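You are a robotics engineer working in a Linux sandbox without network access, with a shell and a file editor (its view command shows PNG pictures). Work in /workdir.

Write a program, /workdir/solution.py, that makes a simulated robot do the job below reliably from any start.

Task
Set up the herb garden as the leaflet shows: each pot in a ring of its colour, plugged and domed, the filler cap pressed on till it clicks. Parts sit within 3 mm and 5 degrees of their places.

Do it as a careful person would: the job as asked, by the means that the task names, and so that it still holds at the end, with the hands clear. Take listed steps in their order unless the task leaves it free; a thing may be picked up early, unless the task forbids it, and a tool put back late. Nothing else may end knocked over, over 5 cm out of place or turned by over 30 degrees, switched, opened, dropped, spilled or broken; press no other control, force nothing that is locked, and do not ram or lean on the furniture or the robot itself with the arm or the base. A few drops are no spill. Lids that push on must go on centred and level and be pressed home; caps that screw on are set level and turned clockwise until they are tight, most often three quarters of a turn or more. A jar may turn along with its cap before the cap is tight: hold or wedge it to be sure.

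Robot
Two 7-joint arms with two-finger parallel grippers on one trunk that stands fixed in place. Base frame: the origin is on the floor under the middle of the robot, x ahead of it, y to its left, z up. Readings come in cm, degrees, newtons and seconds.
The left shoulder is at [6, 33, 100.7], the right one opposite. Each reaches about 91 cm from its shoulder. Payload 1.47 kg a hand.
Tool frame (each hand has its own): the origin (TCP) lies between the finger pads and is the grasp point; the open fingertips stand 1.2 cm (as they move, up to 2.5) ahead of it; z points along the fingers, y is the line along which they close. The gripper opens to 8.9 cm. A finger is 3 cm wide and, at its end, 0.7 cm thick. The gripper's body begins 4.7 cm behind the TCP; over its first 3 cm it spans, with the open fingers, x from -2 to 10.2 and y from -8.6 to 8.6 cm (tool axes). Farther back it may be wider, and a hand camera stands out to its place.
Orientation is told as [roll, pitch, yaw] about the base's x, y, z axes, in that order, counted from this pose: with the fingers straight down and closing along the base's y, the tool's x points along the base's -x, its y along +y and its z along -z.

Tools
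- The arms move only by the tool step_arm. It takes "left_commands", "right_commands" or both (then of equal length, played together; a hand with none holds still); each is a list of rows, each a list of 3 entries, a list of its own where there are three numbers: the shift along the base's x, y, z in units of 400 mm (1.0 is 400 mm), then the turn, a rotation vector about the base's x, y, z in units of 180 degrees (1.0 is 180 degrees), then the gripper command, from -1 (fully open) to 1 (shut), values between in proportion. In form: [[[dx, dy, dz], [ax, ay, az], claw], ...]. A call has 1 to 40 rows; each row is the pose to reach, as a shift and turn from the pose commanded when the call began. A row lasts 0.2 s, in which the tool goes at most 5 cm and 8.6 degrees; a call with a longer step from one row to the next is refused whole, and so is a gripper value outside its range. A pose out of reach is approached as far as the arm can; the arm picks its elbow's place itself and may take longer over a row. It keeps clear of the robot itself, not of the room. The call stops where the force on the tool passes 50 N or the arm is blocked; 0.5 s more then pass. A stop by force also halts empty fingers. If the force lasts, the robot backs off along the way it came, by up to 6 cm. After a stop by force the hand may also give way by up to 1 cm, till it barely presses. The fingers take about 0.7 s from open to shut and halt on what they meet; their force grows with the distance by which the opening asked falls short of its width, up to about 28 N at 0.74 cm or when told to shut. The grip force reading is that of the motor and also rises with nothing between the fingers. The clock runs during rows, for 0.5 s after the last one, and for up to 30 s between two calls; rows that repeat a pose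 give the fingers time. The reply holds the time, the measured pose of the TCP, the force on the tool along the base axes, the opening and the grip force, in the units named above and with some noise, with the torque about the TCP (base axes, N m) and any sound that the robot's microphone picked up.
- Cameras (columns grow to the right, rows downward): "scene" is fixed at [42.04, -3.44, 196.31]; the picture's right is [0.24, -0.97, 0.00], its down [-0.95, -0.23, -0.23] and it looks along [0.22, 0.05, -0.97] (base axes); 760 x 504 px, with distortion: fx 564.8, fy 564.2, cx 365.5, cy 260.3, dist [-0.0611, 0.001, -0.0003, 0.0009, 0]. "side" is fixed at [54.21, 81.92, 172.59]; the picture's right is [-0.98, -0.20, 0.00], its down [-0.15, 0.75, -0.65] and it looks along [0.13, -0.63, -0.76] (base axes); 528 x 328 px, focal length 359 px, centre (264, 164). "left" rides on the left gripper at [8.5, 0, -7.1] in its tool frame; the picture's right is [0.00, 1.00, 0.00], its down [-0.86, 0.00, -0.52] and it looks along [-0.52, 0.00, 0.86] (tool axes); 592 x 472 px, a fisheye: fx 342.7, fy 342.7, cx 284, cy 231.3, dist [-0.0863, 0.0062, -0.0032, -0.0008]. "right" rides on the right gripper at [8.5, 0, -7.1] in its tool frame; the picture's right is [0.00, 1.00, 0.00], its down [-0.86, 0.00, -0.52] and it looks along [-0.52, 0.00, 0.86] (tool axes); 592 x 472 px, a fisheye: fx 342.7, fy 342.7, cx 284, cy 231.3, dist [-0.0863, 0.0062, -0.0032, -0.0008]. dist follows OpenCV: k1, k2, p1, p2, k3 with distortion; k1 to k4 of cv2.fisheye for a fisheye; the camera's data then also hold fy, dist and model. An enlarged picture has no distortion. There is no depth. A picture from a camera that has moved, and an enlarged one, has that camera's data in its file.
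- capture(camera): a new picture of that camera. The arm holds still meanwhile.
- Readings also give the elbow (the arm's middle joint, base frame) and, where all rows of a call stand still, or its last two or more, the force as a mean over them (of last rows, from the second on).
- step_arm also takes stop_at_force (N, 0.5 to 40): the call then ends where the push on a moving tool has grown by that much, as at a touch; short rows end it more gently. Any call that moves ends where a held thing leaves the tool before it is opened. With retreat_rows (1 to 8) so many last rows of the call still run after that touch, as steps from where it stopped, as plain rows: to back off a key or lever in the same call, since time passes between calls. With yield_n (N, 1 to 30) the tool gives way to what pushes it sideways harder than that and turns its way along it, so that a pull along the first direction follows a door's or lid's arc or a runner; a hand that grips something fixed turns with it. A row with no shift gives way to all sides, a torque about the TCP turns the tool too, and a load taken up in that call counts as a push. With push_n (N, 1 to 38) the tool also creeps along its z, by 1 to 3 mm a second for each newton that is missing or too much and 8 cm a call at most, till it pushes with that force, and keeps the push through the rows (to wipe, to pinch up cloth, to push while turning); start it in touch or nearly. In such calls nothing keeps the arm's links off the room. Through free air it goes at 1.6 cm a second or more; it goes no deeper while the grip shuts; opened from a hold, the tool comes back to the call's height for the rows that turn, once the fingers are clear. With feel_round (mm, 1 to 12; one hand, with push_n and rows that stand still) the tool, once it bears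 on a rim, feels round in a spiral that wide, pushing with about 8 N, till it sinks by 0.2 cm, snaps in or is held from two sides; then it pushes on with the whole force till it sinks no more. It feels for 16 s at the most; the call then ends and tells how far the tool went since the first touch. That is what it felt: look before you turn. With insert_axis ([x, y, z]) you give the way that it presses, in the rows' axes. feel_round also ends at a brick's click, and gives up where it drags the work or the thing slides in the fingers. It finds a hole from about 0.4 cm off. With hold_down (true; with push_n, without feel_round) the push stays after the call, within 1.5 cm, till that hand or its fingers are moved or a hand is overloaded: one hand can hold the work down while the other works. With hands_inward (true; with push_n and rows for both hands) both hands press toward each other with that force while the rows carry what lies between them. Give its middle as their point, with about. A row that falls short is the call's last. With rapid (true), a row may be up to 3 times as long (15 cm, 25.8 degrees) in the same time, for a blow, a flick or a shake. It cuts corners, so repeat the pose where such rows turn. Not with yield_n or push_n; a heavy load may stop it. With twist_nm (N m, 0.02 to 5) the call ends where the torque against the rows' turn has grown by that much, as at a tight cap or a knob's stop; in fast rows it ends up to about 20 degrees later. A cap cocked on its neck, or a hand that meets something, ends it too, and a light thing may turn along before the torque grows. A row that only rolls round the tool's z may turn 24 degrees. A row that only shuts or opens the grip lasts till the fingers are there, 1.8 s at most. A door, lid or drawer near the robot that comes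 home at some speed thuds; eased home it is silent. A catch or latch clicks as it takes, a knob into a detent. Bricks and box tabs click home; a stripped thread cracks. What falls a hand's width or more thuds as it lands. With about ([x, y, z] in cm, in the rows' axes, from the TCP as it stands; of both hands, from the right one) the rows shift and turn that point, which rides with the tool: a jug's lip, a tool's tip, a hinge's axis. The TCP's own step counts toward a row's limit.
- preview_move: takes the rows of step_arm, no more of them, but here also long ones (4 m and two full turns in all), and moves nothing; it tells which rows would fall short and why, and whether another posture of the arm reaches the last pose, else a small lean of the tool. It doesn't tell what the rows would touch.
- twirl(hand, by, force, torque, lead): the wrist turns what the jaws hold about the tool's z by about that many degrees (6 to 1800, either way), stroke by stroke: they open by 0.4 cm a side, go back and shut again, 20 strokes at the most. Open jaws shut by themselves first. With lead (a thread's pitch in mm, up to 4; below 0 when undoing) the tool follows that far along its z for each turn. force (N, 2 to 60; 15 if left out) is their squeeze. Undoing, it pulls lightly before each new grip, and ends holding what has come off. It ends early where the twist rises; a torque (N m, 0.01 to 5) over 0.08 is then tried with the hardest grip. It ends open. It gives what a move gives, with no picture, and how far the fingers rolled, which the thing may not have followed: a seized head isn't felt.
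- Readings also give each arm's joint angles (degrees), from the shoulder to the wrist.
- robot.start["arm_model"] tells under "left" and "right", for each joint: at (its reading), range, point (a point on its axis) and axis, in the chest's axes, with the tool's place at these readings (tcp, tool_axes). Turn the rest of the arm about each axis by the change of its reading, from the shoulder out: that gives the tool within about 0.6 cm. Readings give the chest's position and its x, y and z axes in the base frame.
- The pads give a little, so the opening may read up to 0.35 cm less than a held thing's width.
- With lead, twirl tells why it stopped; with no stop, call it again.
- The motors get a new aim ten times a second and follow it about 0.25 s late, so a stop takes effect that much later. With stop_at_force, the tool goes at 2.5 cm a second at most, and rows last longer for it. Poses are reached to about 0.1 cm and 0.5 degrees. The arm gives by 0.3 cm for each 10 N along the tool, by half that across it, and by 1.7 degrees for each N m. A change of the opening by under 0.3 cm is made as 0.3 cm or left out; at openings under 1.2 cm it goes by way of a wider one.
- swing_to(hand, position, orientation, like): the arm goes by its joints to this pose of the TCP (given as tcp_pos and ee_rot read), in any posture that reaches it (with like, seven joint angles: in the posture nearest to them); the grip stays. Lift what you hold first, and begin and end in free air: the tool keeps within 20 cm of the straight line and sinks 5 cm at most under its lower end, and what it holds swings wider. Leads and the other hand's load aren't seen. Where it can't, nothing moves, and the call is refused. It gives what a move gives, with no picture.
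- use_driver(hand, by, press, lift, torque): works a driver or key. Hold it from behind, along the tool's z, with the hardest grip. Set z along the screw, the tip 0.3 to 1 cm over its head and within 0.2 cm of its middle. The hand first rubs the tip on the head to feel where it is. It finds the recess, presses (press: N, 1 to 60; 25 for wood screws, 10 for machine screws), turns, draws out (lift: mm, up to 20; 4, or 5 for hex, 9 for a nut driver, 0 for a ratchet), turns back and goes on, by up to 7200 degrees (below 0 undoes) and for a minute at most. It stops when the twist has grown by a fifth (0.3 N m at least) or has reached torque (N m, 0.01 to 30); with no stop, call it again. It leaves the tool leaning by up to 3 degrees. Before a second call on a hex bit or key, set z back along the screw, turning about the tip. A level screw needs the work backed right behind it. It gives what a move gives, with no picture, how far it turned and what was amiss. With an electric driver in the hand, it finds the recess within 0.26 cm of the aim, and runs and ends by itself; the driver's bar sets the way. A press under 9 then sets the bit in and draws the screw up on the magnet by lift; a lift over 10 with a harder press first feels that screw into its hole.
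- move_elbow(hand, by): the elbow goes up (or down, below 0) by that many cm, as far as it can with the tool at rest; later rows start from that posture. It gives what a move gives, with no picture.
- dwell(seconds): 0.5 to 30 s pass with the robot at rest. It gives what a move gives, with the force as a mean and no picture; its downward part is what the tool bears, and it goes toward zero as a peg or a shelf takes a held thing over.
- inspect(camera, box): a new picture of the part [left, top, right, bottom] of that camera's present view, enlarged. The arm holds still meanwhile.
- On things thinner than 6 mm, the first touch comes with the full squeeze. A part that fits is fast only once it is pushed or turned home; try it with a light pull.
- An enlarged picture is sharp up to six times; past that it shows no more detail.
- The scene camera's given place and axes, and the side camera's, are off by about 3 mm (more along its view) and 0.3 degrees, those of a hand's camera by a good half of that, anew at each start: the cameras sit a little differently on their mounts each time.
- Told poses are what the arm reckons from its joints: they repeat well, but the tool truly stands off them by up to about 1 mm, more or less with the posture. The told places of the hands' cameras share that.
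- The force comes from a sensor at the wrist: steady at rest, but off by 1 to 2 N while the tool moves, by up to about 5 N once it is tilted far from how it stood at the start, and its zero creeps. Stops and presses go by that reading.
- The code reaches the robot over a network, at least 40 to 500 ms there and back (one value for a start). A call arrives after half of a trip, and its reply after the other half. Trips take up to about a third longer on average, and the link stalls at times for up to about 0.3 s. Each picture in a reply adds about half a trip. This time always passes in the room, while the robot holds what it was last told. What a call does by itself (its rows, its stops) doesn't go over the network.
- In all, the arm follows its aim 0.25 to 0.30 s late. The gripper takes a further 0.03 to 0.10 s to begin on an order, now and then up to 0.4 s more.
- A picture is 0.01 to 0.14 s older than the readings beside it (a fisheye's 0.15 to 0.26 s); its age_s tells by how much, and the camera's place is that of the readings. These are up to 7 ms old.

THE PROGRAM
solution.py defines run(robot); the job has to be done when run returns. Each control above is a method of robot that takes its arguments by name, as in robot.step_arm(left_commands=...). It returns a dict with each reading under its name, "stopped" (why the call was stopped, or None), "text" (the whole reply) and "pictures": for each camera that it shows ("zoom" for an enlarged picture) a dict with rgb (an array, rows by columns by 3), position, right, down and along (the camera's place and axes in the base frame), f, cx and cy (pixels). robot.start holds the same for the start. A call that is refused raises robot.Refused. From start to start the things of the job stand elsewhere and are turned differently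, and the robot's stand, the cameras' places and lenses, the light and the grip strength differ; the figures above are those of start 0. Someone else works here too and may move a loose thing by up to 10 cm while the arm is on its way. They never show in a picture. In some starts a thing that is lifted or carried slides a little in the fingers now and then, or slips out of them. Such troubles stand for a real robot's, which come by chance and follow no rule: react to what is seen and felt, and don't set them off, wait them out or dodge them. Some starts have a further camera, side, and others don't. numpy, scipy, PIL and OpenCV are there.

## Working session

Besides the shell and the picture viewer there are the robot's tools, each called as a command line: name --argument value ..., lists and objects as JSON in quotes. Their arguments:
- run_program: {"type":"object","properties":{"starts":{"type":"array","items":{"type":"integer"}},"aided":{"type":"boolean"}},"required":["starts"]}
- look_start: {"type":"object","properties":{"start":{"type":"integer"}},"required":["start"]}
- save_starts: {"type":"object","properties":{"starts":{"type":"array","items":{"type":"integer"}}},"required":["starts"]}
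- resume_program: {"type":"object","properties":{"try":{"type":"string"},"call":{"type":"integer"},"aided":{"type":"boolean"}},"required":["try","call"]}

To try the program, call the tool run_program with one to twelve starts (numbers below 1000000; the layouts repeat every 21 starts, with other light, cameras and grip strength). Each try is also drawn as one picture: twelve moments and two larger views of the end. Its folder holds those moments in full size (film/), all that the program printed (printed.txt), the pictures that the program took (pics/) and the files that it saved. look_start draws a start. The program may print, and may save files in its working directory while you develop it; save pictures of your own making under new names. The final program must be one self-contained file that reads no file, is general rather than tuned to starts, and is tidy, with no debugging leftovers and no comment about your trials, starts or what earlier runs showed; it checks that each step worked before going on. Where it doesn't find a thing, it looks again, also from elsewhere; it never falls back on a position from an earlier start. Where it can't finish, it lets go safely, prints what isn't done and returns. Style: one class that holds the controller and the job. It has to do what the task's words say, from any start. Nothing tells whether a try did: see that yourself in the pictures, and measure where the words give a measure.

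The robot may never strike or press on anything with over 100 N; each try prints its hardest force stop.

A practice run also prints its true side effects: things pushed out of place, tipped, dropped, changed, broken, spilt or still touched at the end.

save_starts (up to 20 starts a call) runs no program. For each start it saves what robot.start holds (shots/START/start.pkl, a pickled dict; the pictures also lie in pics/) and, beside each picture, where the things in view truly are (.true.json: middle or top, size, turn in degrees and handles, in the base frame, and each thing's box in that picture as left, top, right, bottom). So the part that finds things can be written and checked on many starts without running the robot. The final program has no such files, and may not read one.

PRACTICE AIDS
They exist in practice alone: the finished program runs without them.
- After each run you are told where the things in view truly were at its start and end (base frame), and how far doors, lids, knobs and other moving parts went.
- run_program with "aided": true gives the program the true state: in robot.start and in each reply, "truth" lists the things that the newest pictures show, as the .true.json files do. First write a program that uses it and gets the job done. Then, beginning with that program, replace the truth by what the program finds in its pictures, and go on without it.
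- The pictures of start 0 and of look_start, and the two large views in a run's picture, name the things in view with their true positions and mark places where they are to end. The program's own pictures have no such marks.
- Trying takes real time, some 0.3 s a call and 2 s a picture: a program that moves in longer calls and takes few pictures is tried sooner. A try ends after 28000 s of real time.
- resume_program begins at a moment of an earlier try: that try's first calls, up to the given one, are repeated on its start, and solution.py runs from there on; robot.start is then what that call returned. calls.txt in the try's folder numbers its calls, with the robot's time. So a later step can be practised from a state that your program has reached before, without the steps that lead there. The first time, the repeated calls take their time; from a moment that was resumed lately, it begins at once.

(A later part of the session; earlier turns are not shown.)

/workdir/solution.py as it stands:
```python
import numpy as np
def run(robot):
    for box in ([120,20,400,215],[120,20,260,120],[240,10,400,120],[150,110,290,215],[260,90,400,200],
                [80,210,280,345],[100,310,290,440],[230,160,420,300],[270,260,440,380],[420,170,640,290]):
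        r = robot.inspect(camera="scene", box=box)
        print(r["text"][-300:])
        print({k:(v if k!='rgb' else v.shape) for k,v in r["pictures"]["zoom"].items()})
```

View /workdir/v/a.png

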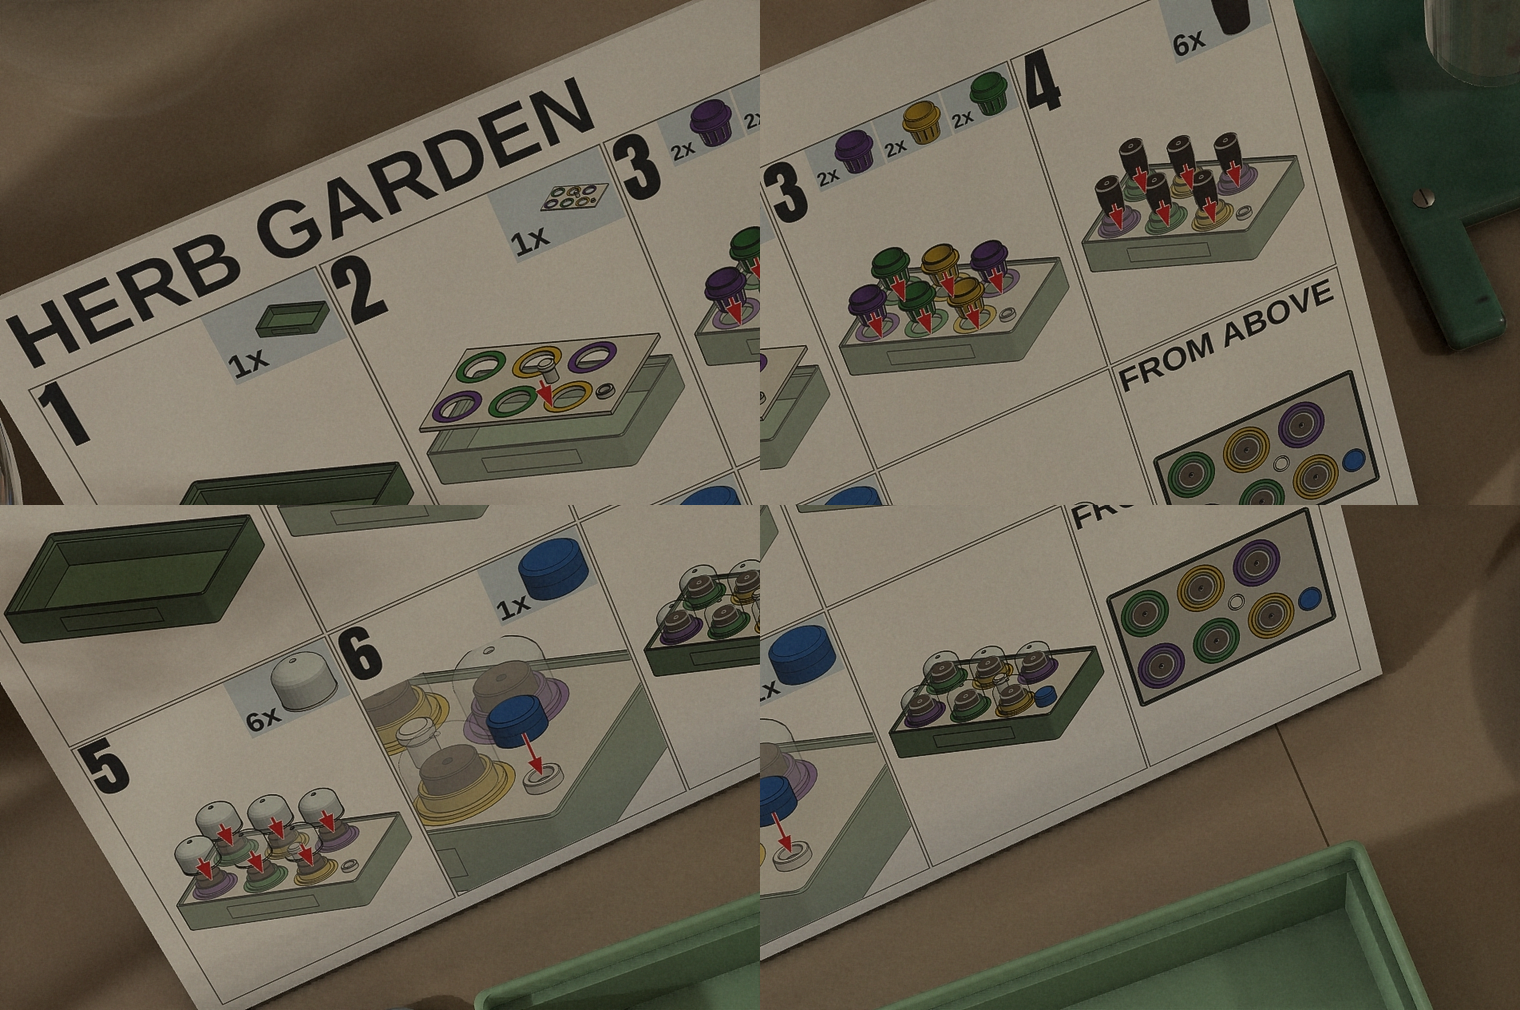

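View /workdir/v/b.png

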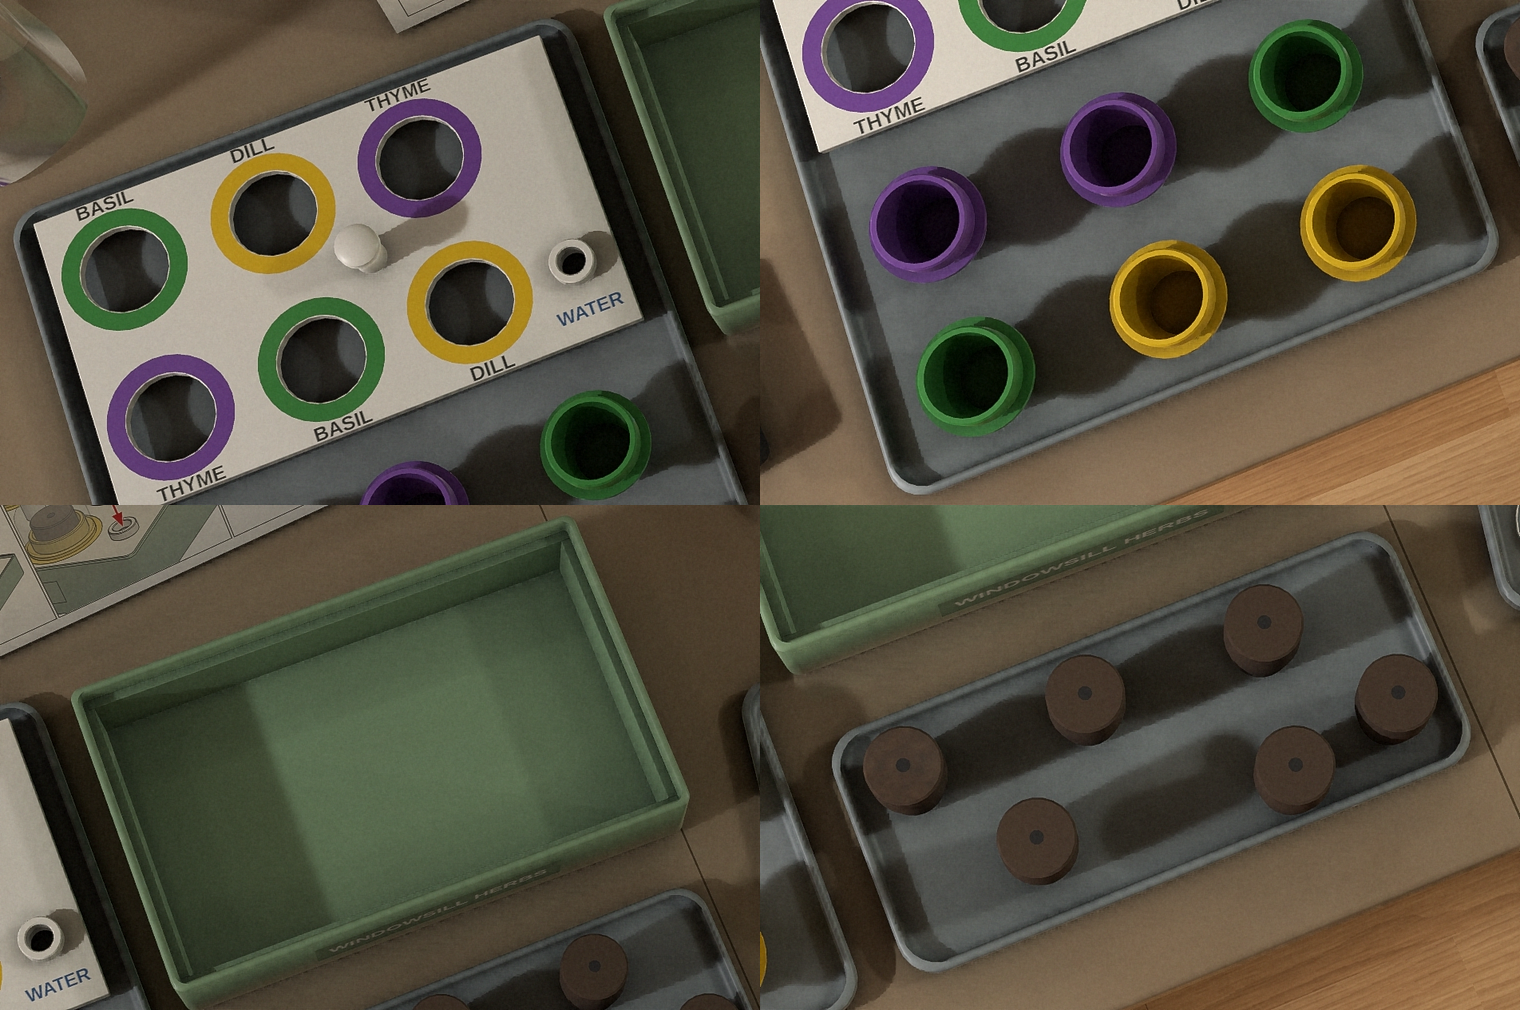

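View /workdir/runs/002_start2/film.png

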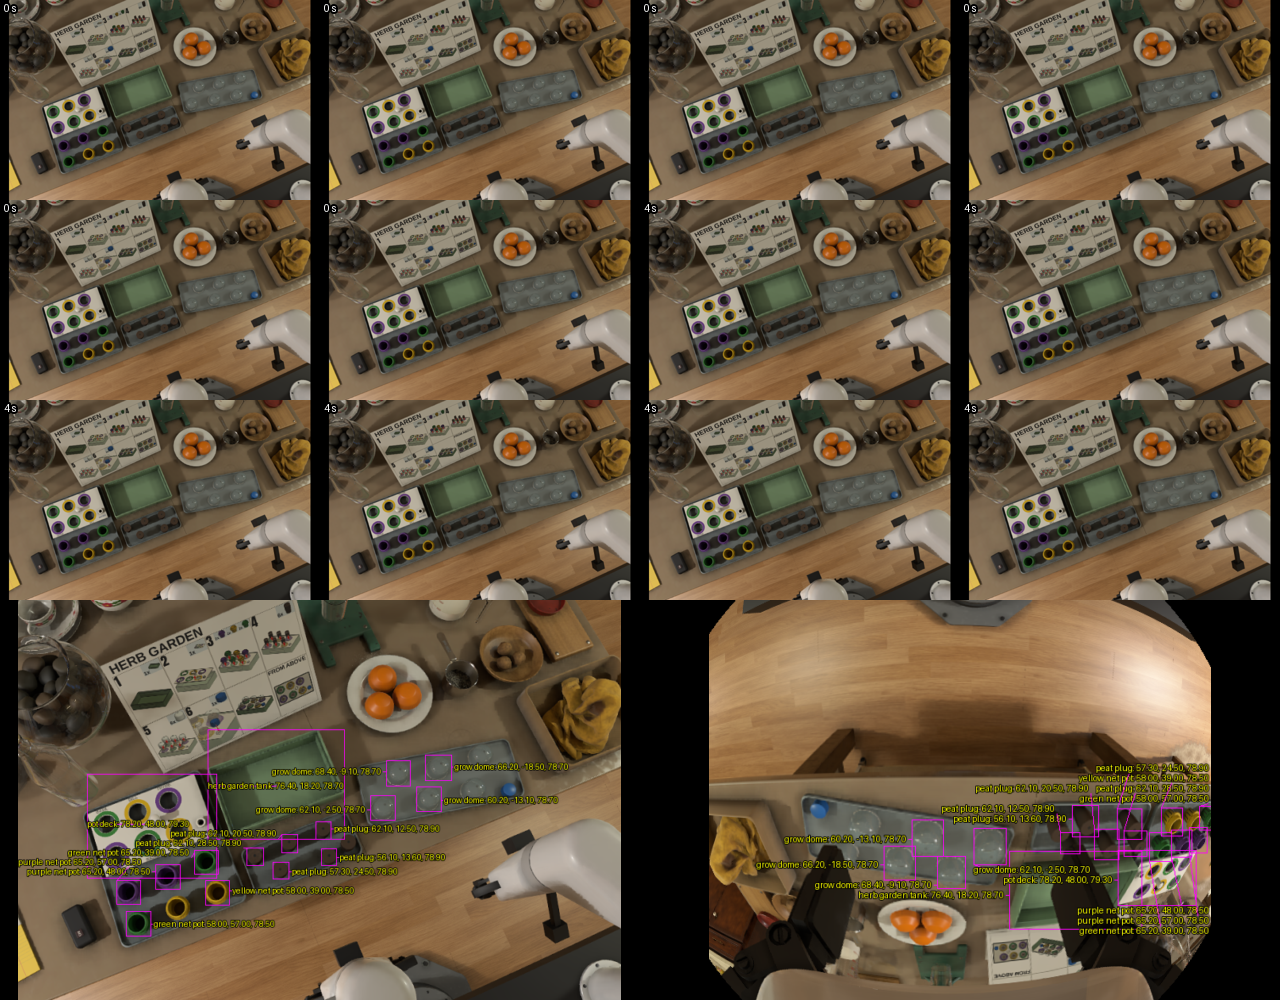

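View /workdir/runs/002_start2/pics/010_zoom.png

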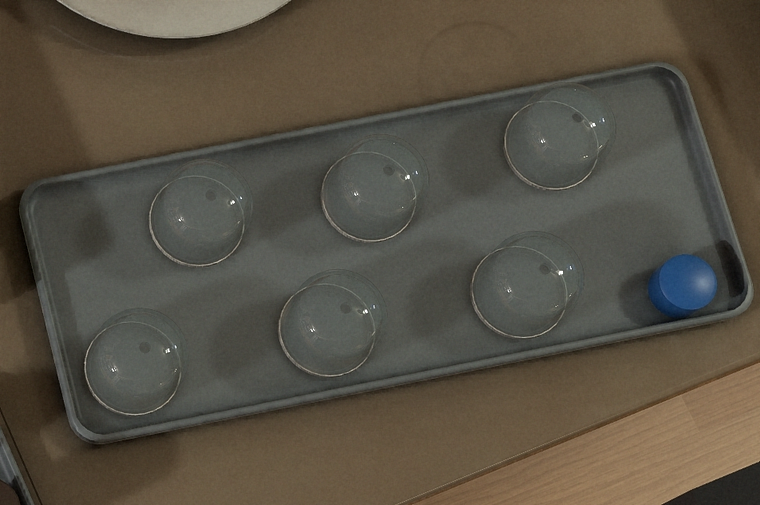

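```bash
cd /workdir; python3 -c "
import pickle,numpy as np
for s in range(20):
    st=pickle.load(open(f'shots/{s}/start.pkl','rb'))
    p=st['pictures']
    print(s, p['scene']['position'], p['scene']['along'], p['scene']['f'], p['scene'].get('dist',[0])[0], '|', p['side']['position'],p['side']['f'],'|',p['left']['f'],p['left'].get('model'),p['left']['rgb'].shape, st['left_joint angles'], st['right_joint angles'])
"
```

```text
0 [ 42.04  -3.44 196.31] [ 0.2225  0.0543 -0.9734] 564.8 -0.0611 | [ 54.21  81.92 172.59] 359.4 | 342.7 fisheye (472, 592, 3) [-26.5, 8.3, -14.8, 86.1, 2.1, 85.9, 138.6] [59.5, -25.5, -21.5, 120.0, -9.2, 83.9, -139.1]
1 [ 40.78  19.28 191.55] [ 0.2268 -0.0978 -0.969 ] 649.3 -0.0611 | [ 50.23  86.47 150.18] 348.5 | 342.7 fisheye (472, 592, 3) [51.7, -10.0, -23.1, 119.5, -4.2, 69.8, -149.6] [63.7, -31.7, -24.9, 119.6, -12.8, 89.6, -137.8]
2 [ 41.3   25.73 192.6 ] [ 0.2394 -0.0958 -0.9662] 652.9 -0.0611 | [  22.21 -113.33  209.46] 450.6 | 342.7 fisheye (472, 592, 3) [59.1, -37.3, -22.2, 121.3, -13.3, 93.7, -139.8] [46.0, -15.3, -7.9, 113.4, -2.1, 81.7, -141.3]
3 [ 41.75 -21.46 189.62] [ 0.1711  0.2558 -0.9515] 500.0 -0.0611 | [ 90.42 -54.92 168.13] 404.4 | 342.7 fisheye (472, 592, 3) [64.7, -23.0, -36.5, 122.2, -13.9, 77.0, -146.4] [52.7, -9.6, -23.4, 117.5, -4.0, 71.3, -149.2]
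4 [ 37.97 -11.66 195.03] [ 0.2382  0.1504 -0.9595] 533.3 -0.0611 | [ 35.94  88.57 160.62] 384.2 | 342.7 fisheye (472, 592, 3) [-32.6, -14.4, -9.5, 106.6, -2.4, 87.7, 138.3] [61.7, -21.9, -22.6, 119.0, -8.3, 81.5, -138.2]
5 [ 34.01  -2.33 192.31] [ 0.2715  0.0843 -0.9587] 617.8 -0.0611 | [ 26.55  88.52 145.6 ] 381.6 | 342.7 fisheye (472, 592, 3) [38.1, -20.1, -15.2, 121.0, -5.3, 78.5, -155.1] [84.4, -25.9, -50.0, 118.0, -20.0, 79.8, -139.0]
6 [ 37.62  10.65 191.18] [ 0.2972 -0.0594 -0.953 ] 652.9 -0.0611 | [ 10.45 146.76 179.2 ] 450.6 | 342.7 fisheye (472, 592, 3) [51.4, -18.2, -13.5, 113.7, -4.3, 84.2, -140.9] [81.3, -28.5, -48.7, 122.4, -21.5, 78.2, -139.2]
7 [ 43.48  -5.99 194.23] [ 0.1973  0.1059 -0.9746] 629.3 -0.0611 | [ 94.19 -65.75 159.61] 419.2 | 342.7 fisheye (472, 592, 3) [39.5, -15.4, -14.4, 120.2, -4.0, 74.9, -153.4] [79.7, -33.8, -47.1, 123.7, -24.4, 81.6, -138.3]
8 [ 40.6  -25.14 188.46] [ 0.2055  0.2145 -0.9549] 475.1 -0.0611 | [ 32.24  57.36 173.2 ] 348.7 | 342.7 fisheye (472, 592, 3) [40.0, -12.7, -13.5, 118.2, -3.1, 74.2, -152.3] [64.5, -30.1, -25.1, 116.7, -12.3, 91.0, -137.7]
9 [ 20.71   2.52 226.07] [ 0.3507  0.0415 -0.9356] 652.9 -0.0611 | [ 39.28  76.38 167.85] 333.7 | 342.7 fisheye (472, 592, 3) [63.8, -24.0, -24.6, 119.3, -9.8, 82.9, -137.6] [56.1, -19.8, -17.9, 119.4, -6.0, 79.5, -139.7]
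10 [ 47.41  -0.66 211.89] [ 0.1549  0.0623 -0.986 ] 601.6 -0.0611 | [ 27.87  56.86 189.08] 444.2 | 342.7 fisheye (472, 592, 3) [-53.4, -15.2, 8.0, 112.9, 2.1, 82.2, 134.0] [-24.3, 8.4, -18.7, 103.4, 2.8, 68.6, 136.1]
11 [ 38.9   16.26 192.74] [ 0.2182 -0.0234 -0.9756] 639.8 -0.0611 | [ 41.49  76.48 170.52] 334.2 | 342.7 fisheye (472, 592, 3) [84.3, -38.9, -46.6, 118.0, -27.2, 90.8, -135.6] [55.9, -18.6, -17.2, 110.9, -5.4, 87.0, -140.1]
12 [ 31.29  40.75 221.36] [ 0.2782 -0.1772 -0.944 ] 652.9 -0.0611 | [ 18.77 114.78 163.99] 450.6 | 342.7 fisheye (472, 592, 3) [37.2, -22.5, -15.5, 122.0, -5.9, 79.8, -156.1] [80.1, -31.2, -47.9, 123.7, -23.0, 79.3, -138.8]
13 [ 49.94   8.4  194.31] [ 0.1252  0.041  -0.9913] 578.9 -0.0611 | [ 32.01  96.01 144.01] 373.7 | 342.7 fisheye (472, 592, 3) [37.4, -22.9, -16.0, 124.8, -6.3, 77.3, -156.0] [83.3, -17.8, -51.3, 120.6, -14.6, 71.3, -141.7]
14 [ 22.64  48.83 222.35] [ 0.2632 -0.2241 -0.9384] 652.9 -0.0611 | [ 13.69 120.38 229.11] 450.6 | 342.7 fisheye (472, 592, 3) [-56.5, -15.3, 7.3, 121.1, 2.0, 74.1, 130.0] [81.9, -26.5, -49.8, 123.1, -20.7, 75.6, -139.4]
15 [ 46.85  14.65 192.12] [ 0.2286 -0.0822 -0.97  ] 649.8 -0.0611 | [ 31.6   80.35 148.85] 374.0 | 342.7 fisheye (472, 592, 3) [60.9, -22.1, -22.1, 119.1, -8.2, 81.6, -138.5] [80.8, -29.6, -49.2, 124.9, -22.6, 76.5, -138.9]
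16 [ 34.38  -0.71 191.67] [ 0.2614  0.0219 -0.965 ] 652.9 -0.0611 | [ 33.09  65.25 168.75] 346.3 | 342.7 fisheye (472, 592, 3) [49.2, -14.6, -10.5, 106.8, -2.6, 87.5, -140.9] [81.8, -29.9, -48.0, 119.8, -22.0, 81.7, -138.7]
17 [ 42.32  42.57 187.61] [ 0.1804 -0.2903 -0.9398] 518.3 -0.0611 | [ 78.39 -67.69 155.44] 374.0 | 342.7 fisheye (472, 592, 3) [66.1, -23.0, -44.1, 115.1, -16.0, 82.4, -153.4] [82.6, -27.8, -47.9, 116.3, -20.4, 83.6, -139.3]
18 [ 68.84  -3.1  194.13] [-0.0803  0.092  -0.9925] 635.8 -0.0611 | [ 32.96  91.29 146.02] 372.2 | 342.7 fisheye (472, 592, 3) [71.3, -22.8, -42.0, 124.0, -15.8, 73.8, -143.9] [56.1, -19.3, -17.6, 116.9, -5.8, 81.6, -139.8]
19 [ 41.83  -2.7  191.45] [ 0.2456  0.0598 -0.9675] 584.5 -0.0611 | [ 40.48  86.88 144.01] 371.7 | 342.7 fisheye (472, 592, 3) [39.7, -15.3, -14.5, 120.1, -3.8, 74.8, -153.3] [80.1, -31.3, -48.0, 123.8, -23.1, 79.3, -138.7]
```

```bash
cd /workdir; mkdir -p dev; cat > dev/kin.py <<'EOF'
import numpy as np, pickle
from scipy.spatial.transform import Rotation as Rot
from scipy.optimize import least_squares
class Arm:
    def __init__(s,m,chest):
        s.at=np.radians(m['at']); s.rng=np.radians(m['range']); s.p=np.array(m['point'])+chest
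        s.a=np.array(m['axis']); s.a/=np.linalg.norm(s.a,axis=1)[:,None]
        s.tcp=np.array(m['tcp'])+chest; s.R=np.array(m['tool_axes']).T
    def fk(s,q,all=False):
        R=np.eye(3); t=np.zeros(3); pts=[]
        for i in range(7):
            pts.append(R@s.p[i]+t)
            Ri=Rot.from_rotvec(s.a[i]*(q[i]-s.at[i])).as_matrix()
            t=t+R@(s.p[i]-Ri@s.p[i]); R=R@Ri
        if all: return R@s.tcp+t,R@s.R,pts
        return R@s.tcp+t,R@s.R
    def ik(s,p,R,q0):
        def f(q):
            a,b=s.fk(q); return np.r_[a-p,20*Rot.from_matrix(b@R.T).as_rotvec(),0.01*(q-q0)]
        r=least_squares(f,np.clip(q0,s.rng[:,0]+.02,s.rng[:,1]-.02),bounds=(s.rng[:,0]+.01,s.rng[:,1]-.01))
        return r.x,np.linalg.norm(r.fun[:6])
def tool(az,tilt):
    az,t=np.radians([az,tilt]); h=np.array([np.cos(az),np.sin(az),0]); up=np.array([0,0,1.])
    z=h*np.sin(t)-up*np.cos(t); x=h*np.cos(t)+up*np.sin(t)
    return np.c_[x,np.cross(z,x),z]
if __name__=='__main__':
    st=pickle.load(open('shots/1/start.pkl','rb'))
    for side in ('left','right'):
        A=Arm(st['arm_model'][side],np.array(st['chest position']))
        p,R,pts=A.fk(np.zeros(7),True); print(side,np.round(p,2),np.round(R,2)); print(np.round(pts,2))
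        for q4 in range(0,130,10):
            q=np.zeros(7); q[3]=np.radians(q4); p,R,pts=A.fk(q,True); print(q4,round(np.linalg.norm(pts[4]-pts[0]),2),end='; ')
        print()
    A=Arm(st['arm_model']['left'],np.array(st['chest position']))
    for z in (78,82,86,92):
      for tilt in (0,10,20,30,40,50,60,70):
        q=np.radians([0,30,0,80,0,80,0.]); 
        for x in np.arange(60,105,0.5):
            q2,e=A.ik(np.array([x,33,z]),tool(0,tilt),q)
            if e>0.05: break
            q=q2
        print(z,tilt,'reach',x-0.5-6,np.round(np.degrees(q)))
EOF
python3 dev/kin.py
```

```text
left [ -4.11  32.98 188.92] [[-1. -0.  0.]
 [ 0. -1. -0.]
 [ 0. -0.  1.]]
[[  5.99  32.99 100.69]
 [  5.99  32.99 100.69]
 [  5.99  32.99 129.99]
 [ 11.24  32.99 129.99]
 [  3.48  32.99 164.25]
 [  3.48  32.99 164.25]
 [ -4.12  32.98 173.94]]
0 63.61; 10 64.48; 20 64.87; 30 64.77; 40 64.17; 50 63.1; 60 61.54; 70 59.52; 80 57.06; 90 54.16; 100 50.86; 110 47.18; 120 43.14; 
right [ -4.1  -33.   188.92] [[-1. -0. -0.]
 [ 0. -1.  0.]
 [-0.  0.  1.]]
[[  5.99 -33.01 100.69]
 [  5.99 -33.01 100.69]
 [  5.99 -33.01 129.99]
 [ 11.24 -33.01 129.99]
 [  3.5  -33.   164.24]
 [  3.5  -33.   164.24]
 [ -4.11 -33.   173.94]]
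0 63.6; 10 64.48; 20 64.87; 30 64.76; 40 64.17; 50 63.09; 60 61.54; 70 59.52; 80 57.05; 90 54.16; 100 50.86; 110 47.17; 120 43.14; 
78 0 reach 72.5 [-0. 78.  0. 23. -0. 79. -0.]
78 10 reach 76.5 [-0. 75.  0. 31. -0. 64. -0.]
78 20 reach 80.0 [-0. 75.  0. 36. -0. 49. -0.]
78 30 reach 83.5 [-0. 81.  0. 29. -0. 40. -0.]
78 40 reach 86.0 [-0. 88.  0. 23. -0. 30. -0.]
78 50 reach 87.0 [-0. 84.  0. 36. -0. 10. -0.]
78 60 reach 87.5 [-0. 89.  0. 34. -0. -3. -0.]
78 70 reach 87.0 [ -0.  97.   0.  27.  -0. -14.  -0.]
82 0 reach 72.0 [-0. 70. -0. 32. -0. 78. -0.]
82 10 reach 76.5 [-0. 76.  0. 24. -0. 71. -0.]
82 20 reach 80.5 [-0. 78.  0. 23. -0. 59. -0.]
82 30 reach 83.5 [-0. 75.  0. 34. -0. 41. -0.]
82 40 reach 86.0 [-0. 77.  0. 36. -0. 27. -0.]
82 50 reach 88.0 [-0. 84.  0. 29. -0. 17. -0.]
82 60 reach 88.5 [-0. 86.  0. 33. -0.  1. -0.]
82 70 reach 88.0 [ -0.  90.   0.  34.  -0. -13.  -0.]
86 0 reach 71.5 [-0. 66. -0. 32. -0. 82. -0.]
86 10 reach 76.0 [-0. 69. -0. 30.  0. 72. -0.]
86 20 reach 80.0 [-0. 70. -0. 32.  0. 58. -0.]
86 30 reach 83.5 [-0. 72. -0. 33.  0. 45. -0.]
86 40 reach 86.5 [-0. 78.  0. 28. -0. 34. -0.]
86 50 reach 88.5 [-0. 84.  0. 23. -0. 23. -0.]
86 60 reach 89.0 [-0. 81.  0. 36. -0.  3. -0.]
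86 70 reach 89.0 [-0. 86.  0. 33. -0. -9. -0.]
92 0 reach 70.5 [-0. 66.  0. 23. -0. 91. -0.]
92 10 reach 75.0 [-0. 65. -0. 27.  0. 78. -0.]
92 20 reach 79.0 [-0. 63. -0. 35.  0. 62. -0.]
92 30 reach 83.0 [-0. 67. -0. 32.  0. 51. -0.]
92 40 reach 86.0 [ 0. 69. -0. 35.  0. 37. -0.]
92 50 reach 88.5 [-0. 74.  0. 31. -0. 25.  0.]
92 60 reach 90.0 [-0. 82.  0. 23. -0. 15. -0.]
92 70 reach 90.0 [-0. 81.  0. 33. -0. -4. -0.]
```

save_starts --starts '[21,29,31,52,73,94,115,50,71,92,22,28,30,36,1010,1018]'

```text
shots/21: start.pkl, pics/000_scene.true.json, pics/000_right.true.json, pics/000_left.true.json, pics/000_side.true.json
shots/29: start.pkl, pics/000_scene.true.json, pics/000_right.true.json, pics/000_left.true.json, pics/000_side.true.json
shots/31: start.pkl, pics/000_scene.true.json, pics/000_right.true.json, pics/000_left.true.json, pics/000_side.true.json
shots/52: start.pkl, pics/000_scene.true.json, pics/000_right.true.json, pics/000_left.true.json, pics/000_side.true.json
shots/73: start.pkl, pics/000_scene.true.json, pics/000_right.true.json, pics/000_left.true.json, pics/000_side.true.json
shots/94: start.pkl, pics/000_scene.true.json, pics/000_right.true.json, pics/000_left.true.json, pics/000_side.true.json
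shots/115: start.pkl, pics/000_scene.true.json, pics/000_right.true.json, pics/000_left.true.json, pics/000_side.true.json
shots/50: start.pkl, pics/000_scene.true.json, pics/000_right.true.json, pics/000_left.true.json, pics/000_side.true.json
shots/71: start.pkl, pics/000_scene.true.json, pics/000_right.true.json, pics/000_left.true.json, pics/000_side.true.json
shots/92: start.pkl, pics/000_scene.true.json, pics/000_right.true.json, pics/000_left.true.json, pics/000_side.true.json
shots/22: start.pkl, pics/000_scene.true.json, pics/000_right.true.json, pics/000_left.true.json, pics/000_side.true.json
shots/28: start.pkl, pics/000_scene.true.json, pics/000_right.true.json, pics/000_left.true.json, pics/000_side.true.json
shots/30: start.pkl, pics/000_scene.true.json, pics/000_right.true.json, pics/000_left.true.json, pics/000_side.true.json
shots/36: start.pkl, pics/000_scene.true.json, pics/000_right.true.json, pics/000_left.true.json, pics/000_side.true.json
shots/1010: start.pkl, pics/000_scene.true.json, pics/000_right.true.json, pics/000_left.true.json, pics/000_side.true.json
shots/1018: start.pkl, pics/000_scene.true.json, pics/000_right.true.json, pics/000_left.true.json, pics/000_side.true.json
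```

```bash
cd /workdir; python3 -c "
import json,glob,pickle,numpy as np
for s in [0,21,8,29,50,71,92,10,31,52,73,94,115,1018,1,22,7,28,9,30,15,36,2,1010]:
    T=json.load(open(f'shots/{s}/pics/000_scene.true.json'))['things']
    st=pickle.load(open(f'shots/{s}/start.pkl','rb'))
    p=st['pictures']
    print(s,s%21,T[0]['centre'],T[0]['yaw'],T[1]['centre'],T[1]['yaw'],T[3]['centre'],T[4]['centre'],st['left_tcp_pos'],st['right_tcp_pos'],list(p),p['scene']['position'],p['scene']['f'],p['left']['f'])
"
```

```text
0 0 [81.2, 8.0, 78.7] -90.0 [83.2, 38.0, 79.3] -90.0 [65.2, 17.9, 78.9] [63.1, -11.6, 78.7] [45.61, 66.06, 109.57] [36.46, -14.19, 108.57] ['scene', 'right', 'left', 'side'] [ 42.04  -3.44 196.31] 564.8 342.7
21 0 [81.2, 8.0, 78.7] -90.0 [83.2, 38.0, 79.3] -90.0 [65.2, 17.9, 78.9] [63.1, -11.6, 78.7] [42.76, 17.5, 103.78] [40.53, -22.24, 107.24] ['scene', 'right', 'left', 'side'] [ 43.55   5.54 191.51] 617.8 342.7
8 8 [83.1, 8.1, 78.7] -89.0 [83.2, 38.0, 79.3] -90.0 [67.1, 17.0, 78.9] [63.1, -14.4, 78.7] [43.67, 15.45, 103.84] [35.42, -16.66, 111.91] ['scene', 'right', 'left', 'side'] [ 40.6  -25.14 188.46] 475.1 342.7
29 8 [83.1, 8.1, 78.7] -89.0 [83.2, 38.0, 79.3] -90.0 [67.1, 17.0, 78.9] [63.1, -14.4, 78.7] [37.55, 11.18, 110.0] [41.67, -20.14, 107.15] ['scene', 'right', 'left', 'side'] [ 65.43  19.3  194.22] 460.4 342.7
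50 8 [83.1, 8.1, 78.7] -89.0 [83.2, 38.0, 79.3] -90.0 [67.1, 17.0, 78.9] [63.1, -14.4, 78.7] [44.45, 12.88, 104.31] [41.73, -20.04, 106.69] ['scene', 'right', 'left', 'side'] [ 34.17  15.49 189.26] 652.9 342.7
71 8 [83.1, 8.1, 78.7] -89.0 [83.2, 38.0, 79.3] -90.0 [67.1, 17.0, 78.9] [63.1, -14.4, 78.7] [43.21, 16.72, 106.67] [41.98, -25.36, 102.29] ['scene', 'right', 'left', 'side'] [ 30.47  20.36 187.12] 589.4 342.7
92 8 [83.1, 8.1, 78.7] -89.0 [83.2, 38.0, 79.3] -90.0 [67.1, 17.0, 78.9] [63.1, -14.4, 78.7] [36.17, 15.05, 110.74] [40.09, -23.26, 110.19] ['scene', 'right', 'left', 'side'] [ 48.67  10.99 193.91] 624.6 342.7
10 10 [86.2, 13.0, 78.7] -90.0 [88.2, 43.0, 79.3] -90.0 [72.1, 23.5, 78.9] [67.4, -7.4, 78.7] [34.76, 60.86, 108.64] [44.48, -67.4, 99.04] ['scene', 'right', 'left', 'side'] [ 47.41  -0.66 211.89] 601.6 342.7
31 10 [86.2, 13.0, 78.7] -90.0 [88.2, 43.0, 79.3] -90.0 [72.1, 23.5, 78.9] [67.4, -7.4, 78.7] [34.76, 60.85, 106.54] [42.92, -17.26, 104.39] ['scene', 'right', 'left', 'side'] [ 30.53  44.17 226.49] 652.9 342.7
52 10 [86.2, 13.0, 78.7] -90.0 [88.2, 43.0, 79.3] -90.0 [72.1, 23.5, 78.9] [67.4, -7.4, 78.7] [34.8, 60.78, 111.17] [37.07, -12.85, 108.29] ['scene', 'right', 'left', 'side'] [ 26.78   1.39 192.48] 652.9 342.7
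73 10 [86.2, 13.0, 78.7] -90.0 [88.2, 43.0, 79.3] -90.0 [72.1, 23.5, 78.9] [67.4, -7.4, 78.7] [34.78, 60.84, 103.98] [35.66, -16.31, 111.29] ['scene', 'right', 'left', 'side'] [ 32.38   1.02 230.03] 652.9 342.7
94 10 [86.2, 13.0, 78.7] -90.0 [88.2, 43.0, 79.3] -90.0 [72.1, 23.5, 78.9] [67.4, -7.4, 78.7] [43.93, 14.7, 104.66] [42.83, -17.57, 104.1] ['scene', 'right', 'left', 'side'] [ 47.5  -18.5  187.26] 528.3 342.7
115 10 [86.2, 13.0, 78.7] -90.0 [88.2, 43.0, 79.3] -90.0 [72.1, 23.5, 78.9] [67.4, -7.4, 78.7] [34.8, 60.84, 110.43] [44.45, -67.48, 99.07] ['scene', 'right', 'left', 'side'] [ 36.25 -29.44 206.7 ] 575.4 342.7
1018 10 [86.2, 13.0, 78.7] -90.0 [88.2, 43.0, 79.3] -90.0 [72.1, 23.5, 78.9] [67.4, -7.4, 78.7] [34.78, 60.86, 111.35] [44.22, -13.68, 102.15] ['scene', 'right', 'left', 'side'] [ 48.51  14.95 199.78] 640.0 342.7
1 1 [76.2, 8.0, 78.7] -90.0 [77.2, 37.8, 79.3] -91.0 [62.1, 18.5, 78.9] [59.0, -11.7, 78.7] [44.25, 13.62, 101.11] [35.15, -17.28, 110.81] ['scene', 'right', 'left', 'side'] [ 40.78  19.28 191.55] 649.3 342.7
22 1 [76.2, 8.0, 78.7] -90.0 [77.2, 37.8, 79.3] -91.0 [62.1, 18.5, 78.9] [59.0, -11.7, 78.7] [37.73, 10.47, 109.91] [40.91, -21.69, 108.48] ['scene', 'right', 'left', 'side'] [ 66.63  -0.31 194.54] 456.3 342.7
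7 7 [76.2, 8.0, 78.7] -90.0 [76.8, 39.1, 79.3] -86.0 [62.1, 18.5, 78.9] [75.6, -10.6, 78.3] [42.97, 17.23, 104.11] [41.26, -20.9, 104.32] ['scene', 'right', 'left', 'side'] [ 43.48  -5.99 194.23] 629.3 342.7
28 7 [76.2, 8.0, 78.7] -90.0 [76.8, 39.1, 79.3] -86.0 [62.1, 18.5, 78.9] [75.6, -10.6, 78.3] [37.42, 11.31, 111.36] [41.2, -20.98, 102.33] ['scene', 'right', 'left', 'side'] [ 39.04  21.82 192.36] 597.1 342.7
9 9 [76.2, 13.0, 78.7] -90.0 [78.2, 43.0, 79.3] -90.0 [62.1, 23.5, 78.9] [64.7, -7.4, 78.7] [36.92, 13.05, 108.01] [37.51, -11.22, 106.66] ['scene', 'right', 'left', 'side'] [ 20.71   2.52 226.07] 652.9 342.7
30 9 [76.2, 13.0, 78.7] -90.0 [78.2, 43.0, 79.3] -90.0 [62.1, 23.5, 78.9] [64.7, -7.4, 78.7] [41.7, 20.04, 106.29] [36.34, -14.57, 109.94] ['scene', 'right', 'left', 'side'] [ 40.66  37.63 190.66] 610.6 342.7
15 15 [81.2, 8.0, 78.7] -90.0 [81.7, 38.7, 79.3] -88.0 [67.1, 18.5, 78.9] [64.7, -12.1, 78.7] [37.21, 12.24, 107.62] [42.12, -19.2, 102.17] ['scene', 'right', 'left', 'side'] [ 46.85  14.65 192.12] 649.8 342.7
36 15 [81.2, 8.0, 78.7] -90.0 [81.7, 38.7, 79.3] -88.0 [67.1, 18.5, 78.9] [64.7, -12.1, 78.7] [45.85, 65.82, 109.43] [40.72, -22.02, 107.05] ['scene', 'right', 'left', 'side'] [ 39.04  12.61 196.58] 652.9 342.7
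2 2 [76.4, 18.2, 78.7] -91.0 [78.2, 48.0, 79.3] -90.0 [62.1, 28.5, 78.9] [62.1, -2.5, 78.7] [33.28, 20.66, 112.04] [38.09, -9.06, 108.39] ['scene', 'right', 'left', 'side'] [ 41.3   25.73 192.6 ] 652.9 342.7
1010 2 [76.4, 18.2, 78.7] -91.0 [78.2, 48.0, 79.3] -90.0 [62.1, 28.5, 78.9] [62.1, -2.5, 78.7] [32.76, 62.86, 102.79] [42.7, -17.83, 102.09] ['scene', 'right', 'left', 'side'] [ 45.32   1.96 194.85] 579.6 342.7
```

```bash
cd /workdir; cat > dev/base.py <<'EOF'
import numpy as np, cv2, time
from scipy.spatial.transform import Rotation as Rot
R0=np.diag([-1.,1,-1])
def tool(az,tilt):
    az,t=np.radians([az,tilt]); h=np.array([np.cos(az),np.sin(az),0]); up=np.array([0,0,1.])
    z=h*np.sin(t)-up*np.cos(t); x=h*np.cos(t)+up*np.sin(t)
    return np.c_[x,np.cross(z,x),z]
class B:
    def __init__(s,robot):
        s.r=robot; s.last=robot.start; s.g={'left':-1,'right':-1}
    def pose(s,h):
        return np.array(s.last[h+'_tcp_pos']),Rot.from_euler('xyz',s.last[h+'_ee_rot'],degrees=True).as_matrix()@R0
    def rows(s,h,p,R,g,step=4.5,extra=0):
        p0,Ra=s.pose(h); d=np.array(p)-p0; rv=Rot.from_matrix(R@Ra.T).as_rotvec(degrees=True)
        n=int(max(1,np.ceil(np.linalg.norm(d)/step),np.ceil(np.linalg.norm(rv)/8.0)))
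        return [[list(d*min(i,n)/n/40),list(rv*min(i,n)/n/180),g] for i in range(1,n+1+extra)]
    def go(s,h,p=None,R=None,w=None,step=4.5,extra=0,**k):
        p0,Ra=s.pose(h)
        if p is None: p=p0
        if R is None: R=Ra
        if w is not None: s.g[h]=float(np.clip(1-2*w/8.9,-1,1))
        t=time.time()
        r=s.r.step_arm(**{h+'_commands':s.rows(h,p,R,s.g[h],step,extra)},**k); s.last=r
        p1,R1=s.pose(h)
        print('go',h,np.round(p,2),'err',np.round(p1-p,2),np.round(Rot.from_matrix(R1@R.T).as_rotvec(degrees=True),1),'w',r[h+'_width'],r[h+'_grip_force'],'F',r[h+'_wrist_force'],r['stopped'],r[h+'_joint angles'],list(r.get('pictures',{})),'t',r['clock'],round(time.time()-t,1))
        return r
    def swing(s,h,p,R,like=None):
        e=Rot.from_matrix(R@R0.T).as_euler('xyz',degrees=True)
        k={} if like is None else {'like':list(like)}
        r=s.r.swing_to(hand=h,position=[float(x) for x in p],orientation=[float(x) for x in e],**k); s.last=r
        print('swing',r['text'].replace('\n',' | ')); return r
    def prev(s,h,p,R):
        r=s.r.preview_move(**{h+'_commands':s.rows(h,p,R,s.g[h])}); print('prev',np.round(p,1),r['text'].replace('\n',' | ')); return r
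EOF
cat dev/base.py - > solution.py <<'EOF'
def run(robot):
    b=B(robot)
    b.swing('left',[50,15,105],tool(0,0),like=[30,10,0,100,0,80,20])
    r=b.go('left',[52,12,105],tool(0,0)); print(r['text'])
    # right hand looks at the left one from the side
    Rr=Rot.from_euler('x',60,degrees=True).as_matrix()@tool(-90,0)
    b.swing('right',[52,-14,108],Rr)
    robot.capture(camera='right'); robot.capture(camera='left')
    b.go('left',w=4.3,extra=3)
    robot.capture(camera='right'); robot.capture(camera='left')
    b.go('left',w=0,extra=3)
    robot.capture(camera='right'); robot.capture(camera='left')
    b.go('left',R=tool(-90,0),w=8.9)
    robot.capture(camera='right')
    b.go('left',w=4.3,extra=3)
    robot.capture(camera='right')
    b.go('left',w=0,extra=3)
    robot.capture(camera='right')
    b.go('left',[60,33,100],tool(0,30),w=8.9)
    for t,x in ((0,76),(0,77),(0,78),(30,87),(30,88),(30,89),(50,92),(50,93),(50,94),(60,94)):
        b.prev('left',[x,33,82],tool(0,t))
EOF
```

```text
(no output)
```

run_program --starts '[10]'

```text
start 10: the program ran to its end; ended at 22 s after 28 calls; force stops 0; side effects: none; picture: runs/004_start10/film.png
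truly, at the start (base frame, cm): herb garden tank middle [86.2, 13.0, 78.7], turned -90.0 degrees; pot deck middle [88.2, 43.0, 79.3], turned -90.0 degrees; green net pot middle [68.0, 52.0, 78.5], turned -90.0 degrees; peat plug middle [72.1, 23.5, 78.9], turned -90.0 degrees; grow dome middle [67.4, -7.4, 78.7], turned 112.0 degrees; yellow net pot middle [68.0, 34.0, 78.5], turned -90.0 degrees; peat plug middle [67.3, 19.5, 78.9], turned -90.0 degrees; grow dome middle [74.8, -11.4, 78.7], turned -90.0 degrees; purple net pot middle [75.2, 43.0, 78.5], turned -90.0 degrees; peat plug middle [72.1, 15.5, 78.9], turned -90.0 degrees; grow dome middle [67.4, -16.9, 78.7], turned -90.0 degrees; purple net pot middle [75.2, 52.0, 78.5], turned -90.0 degrees; peat plug middle [67.3, 11.5, 78.9], turned -90.0 degrees; grow dome middle [74.9, -22.2, 78.7], turned -90.0 degrees; green net pot middle [75.2, 34.0, 78.5], turned -90.0 degrees; peat plug middle [72.1, 7.5, 78.9], turned -90.0 degrees
truly, at the end (base frame, cm): herb garden tank middle [86.2, 13.0, 78.7], turned -90.0 degrees; pot deck middle [88.2, 43.0, 79.3], turned -90.0 degrees; green net pot middle [68.0, 52.0, 78.5], turned -90.0 degrees; peat plug middle [72.1, 23.5, 78.9], turned -90.0 degrees; grow dome middle [67.4, -7.4, 78.7], turned 112.0 degrees; yellow net pot middle [68.0, 34.0, 78.5], turned -90.0 degrees; peat plug middle [67.3, 19.5, 78.9], turned -90.0 degrees; grow dome middle [74.8, -11.4, 78.7], turned -90.0 degrees; purple net pot middle [75.2, 43.0, 78.5], turned -90.0 degrees; peat plug middle [72.1, 15.5, 78.9], turned -90.0 degrees; grow dome middle [67.4, -16.9, 78.7], turned -90.0 degrees; purple net pot middle [75.2, 52.0, 78.5], turned -90.0 degrees; peat plug middle [67.3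, 11.5, 78.9], turned -90.0 degrees; grow dome middle [74.9, -22.2, 78.7], turned -90.0 degrees; green net pot middle [75.2, 34.0, 78.5], turned -90.0 degrees; peat plug middle [72.1, 7.5, 78.9], turned -90.0 degrees
lbow: [13.3, 30.21, 129.39]
right_tcp_pos: [44.5, -67.36, 99.05]
right_ee_rot: [-0.1, -0.1, 0.1]
right_wrist_force: [0.2, 0.1, 0.3]
right_wrist_torque: [-0.02, 0.03, 0.01]
right_width: 8.87
right_grip_force: 0.1
right_joint angles: [-24.2, 8.4, -18.7, 103.4, 2.8, 68.5, 136.1]
right_elbow: [13.7, -38.3, 129.01]
left joints allow a turn about the tool's z of: [200.0, -150.0]
chest position: [-0.0, 0.02, 100.69]
chest axes: [[1.0, 0.0, 0.0], [0.0, 1.0, 0.0], [0.0, 0.0, 1.0]]
swing clock: 6.8 | left_tcp_pos: [51.94, 12.05, 105.03] | left_ee_rot: [0.0, 0.0, -179.9] | left_wrist_force: [-0.2, 0.0, 0.1] | left_wrist_torque: [0.0, -0.03, 0.0] | left_width: 8.87 | left_grip_force: 0.0 | left_joint angles: [13.6, 5.0, 11.5, 97.4, -1.0, 77.6, 25.4] | left_elbow: [13.2, 30.2, 129.39] | right_tcp_pos: [52.02, -14.08, 107.98] | right_ee_rot: [0.1, -59.8, 89.9] | right_wrist_force: [-0.2, -0.6, -1.1] | right_wrist_torque: [0.21, -0.02, -0.04] | right_width: 8.87 | right_grip_force: 0.0 | right_joint angles: [-6.0, -1.2, 4.6, 115.8, 61.7, 79.1, 67.8] | right_elbow: [10.61, -33.1, 130.09] | chest position: [-0.0, 0.02, 100.69] | chest axes: [[1.0, 0.0, 0.0], [0.0, 1.0, 0.0], [0.0, 0.0, 1.0]]
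go left [ 51.94  12.05 105.03] err [0.   0.01 0.  ] [0. 0. 0.] w 4.32 0.1 F [-0.2, -0.2, 0.2] None [13.6, 5.1, 11.5, 97.4, -1.0, 77.6, 25.4] [] t 8.8 1.1
go left [ 51.94  12.06 105.03] err [0. 0. 0.] [0. 0. 0.] w 0.0 16.3 F [-0.3, -0.3, 0.0] None [13.6, 5.1, 11.5, 97.4, -1.0, 77.6, 25.4] [] t 10.9 1.2
go left [ 51.94  12.06 105.03] err [0.02 0.01 0.01] [-0.1  0.  -0.3] w 8.87 0.0 F [-0.1, 0.2, 0.1] None [10.5, 5.1, 14.8, 97.3, -1.3, 77.6, -64.9] [] t 14.2 1.8
go left [ 51.96  12.07 105.04] err [0.02 0.04 0.  ] [ 0.  -0.   0.1] w 4.32 0.1 F [-0.1, -0.3, 0.1] None [10.5, 5.1, 14.7, 97.3, -1.3, 77.6, -64.8] [] t 16.1 1.0
go left [ 51.98  12.11 105.04] err [0. 0. 0.] [0. 0. 0.] w 0.0 22.4 F [0.0, -0.1, 0.0] None [10.5, 5.1, 14.7, 97.3, -1.3, 77.6, -64.8] [] t 18.0 1.2
go left [ 60  33 100] err [-0.04 -0.03 -0.06] [0.2 0.1 0.1] w 8.87 0.1 F [-0.7, 0.0, 0.0] None [-5.3, -5.6, 5.3, 129.8, 0.7, 25.8, -0.3] [] t 21.3 1.8
prev [76 33 82] every row is in reach
prev [77 33 82] every row is in reach
prev [78 33 82] every row is in reach
prev [87 33 82] every row is in reach
prev [88 33 82] every row is in reach
prev [89 33 82] every row is in reach
prev [92 33 82] every row is in reach
prev [93 33 82] every row is in reach
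prev [94 33 82] every row is in reach
prev [94 33 82] every row is in reach
```

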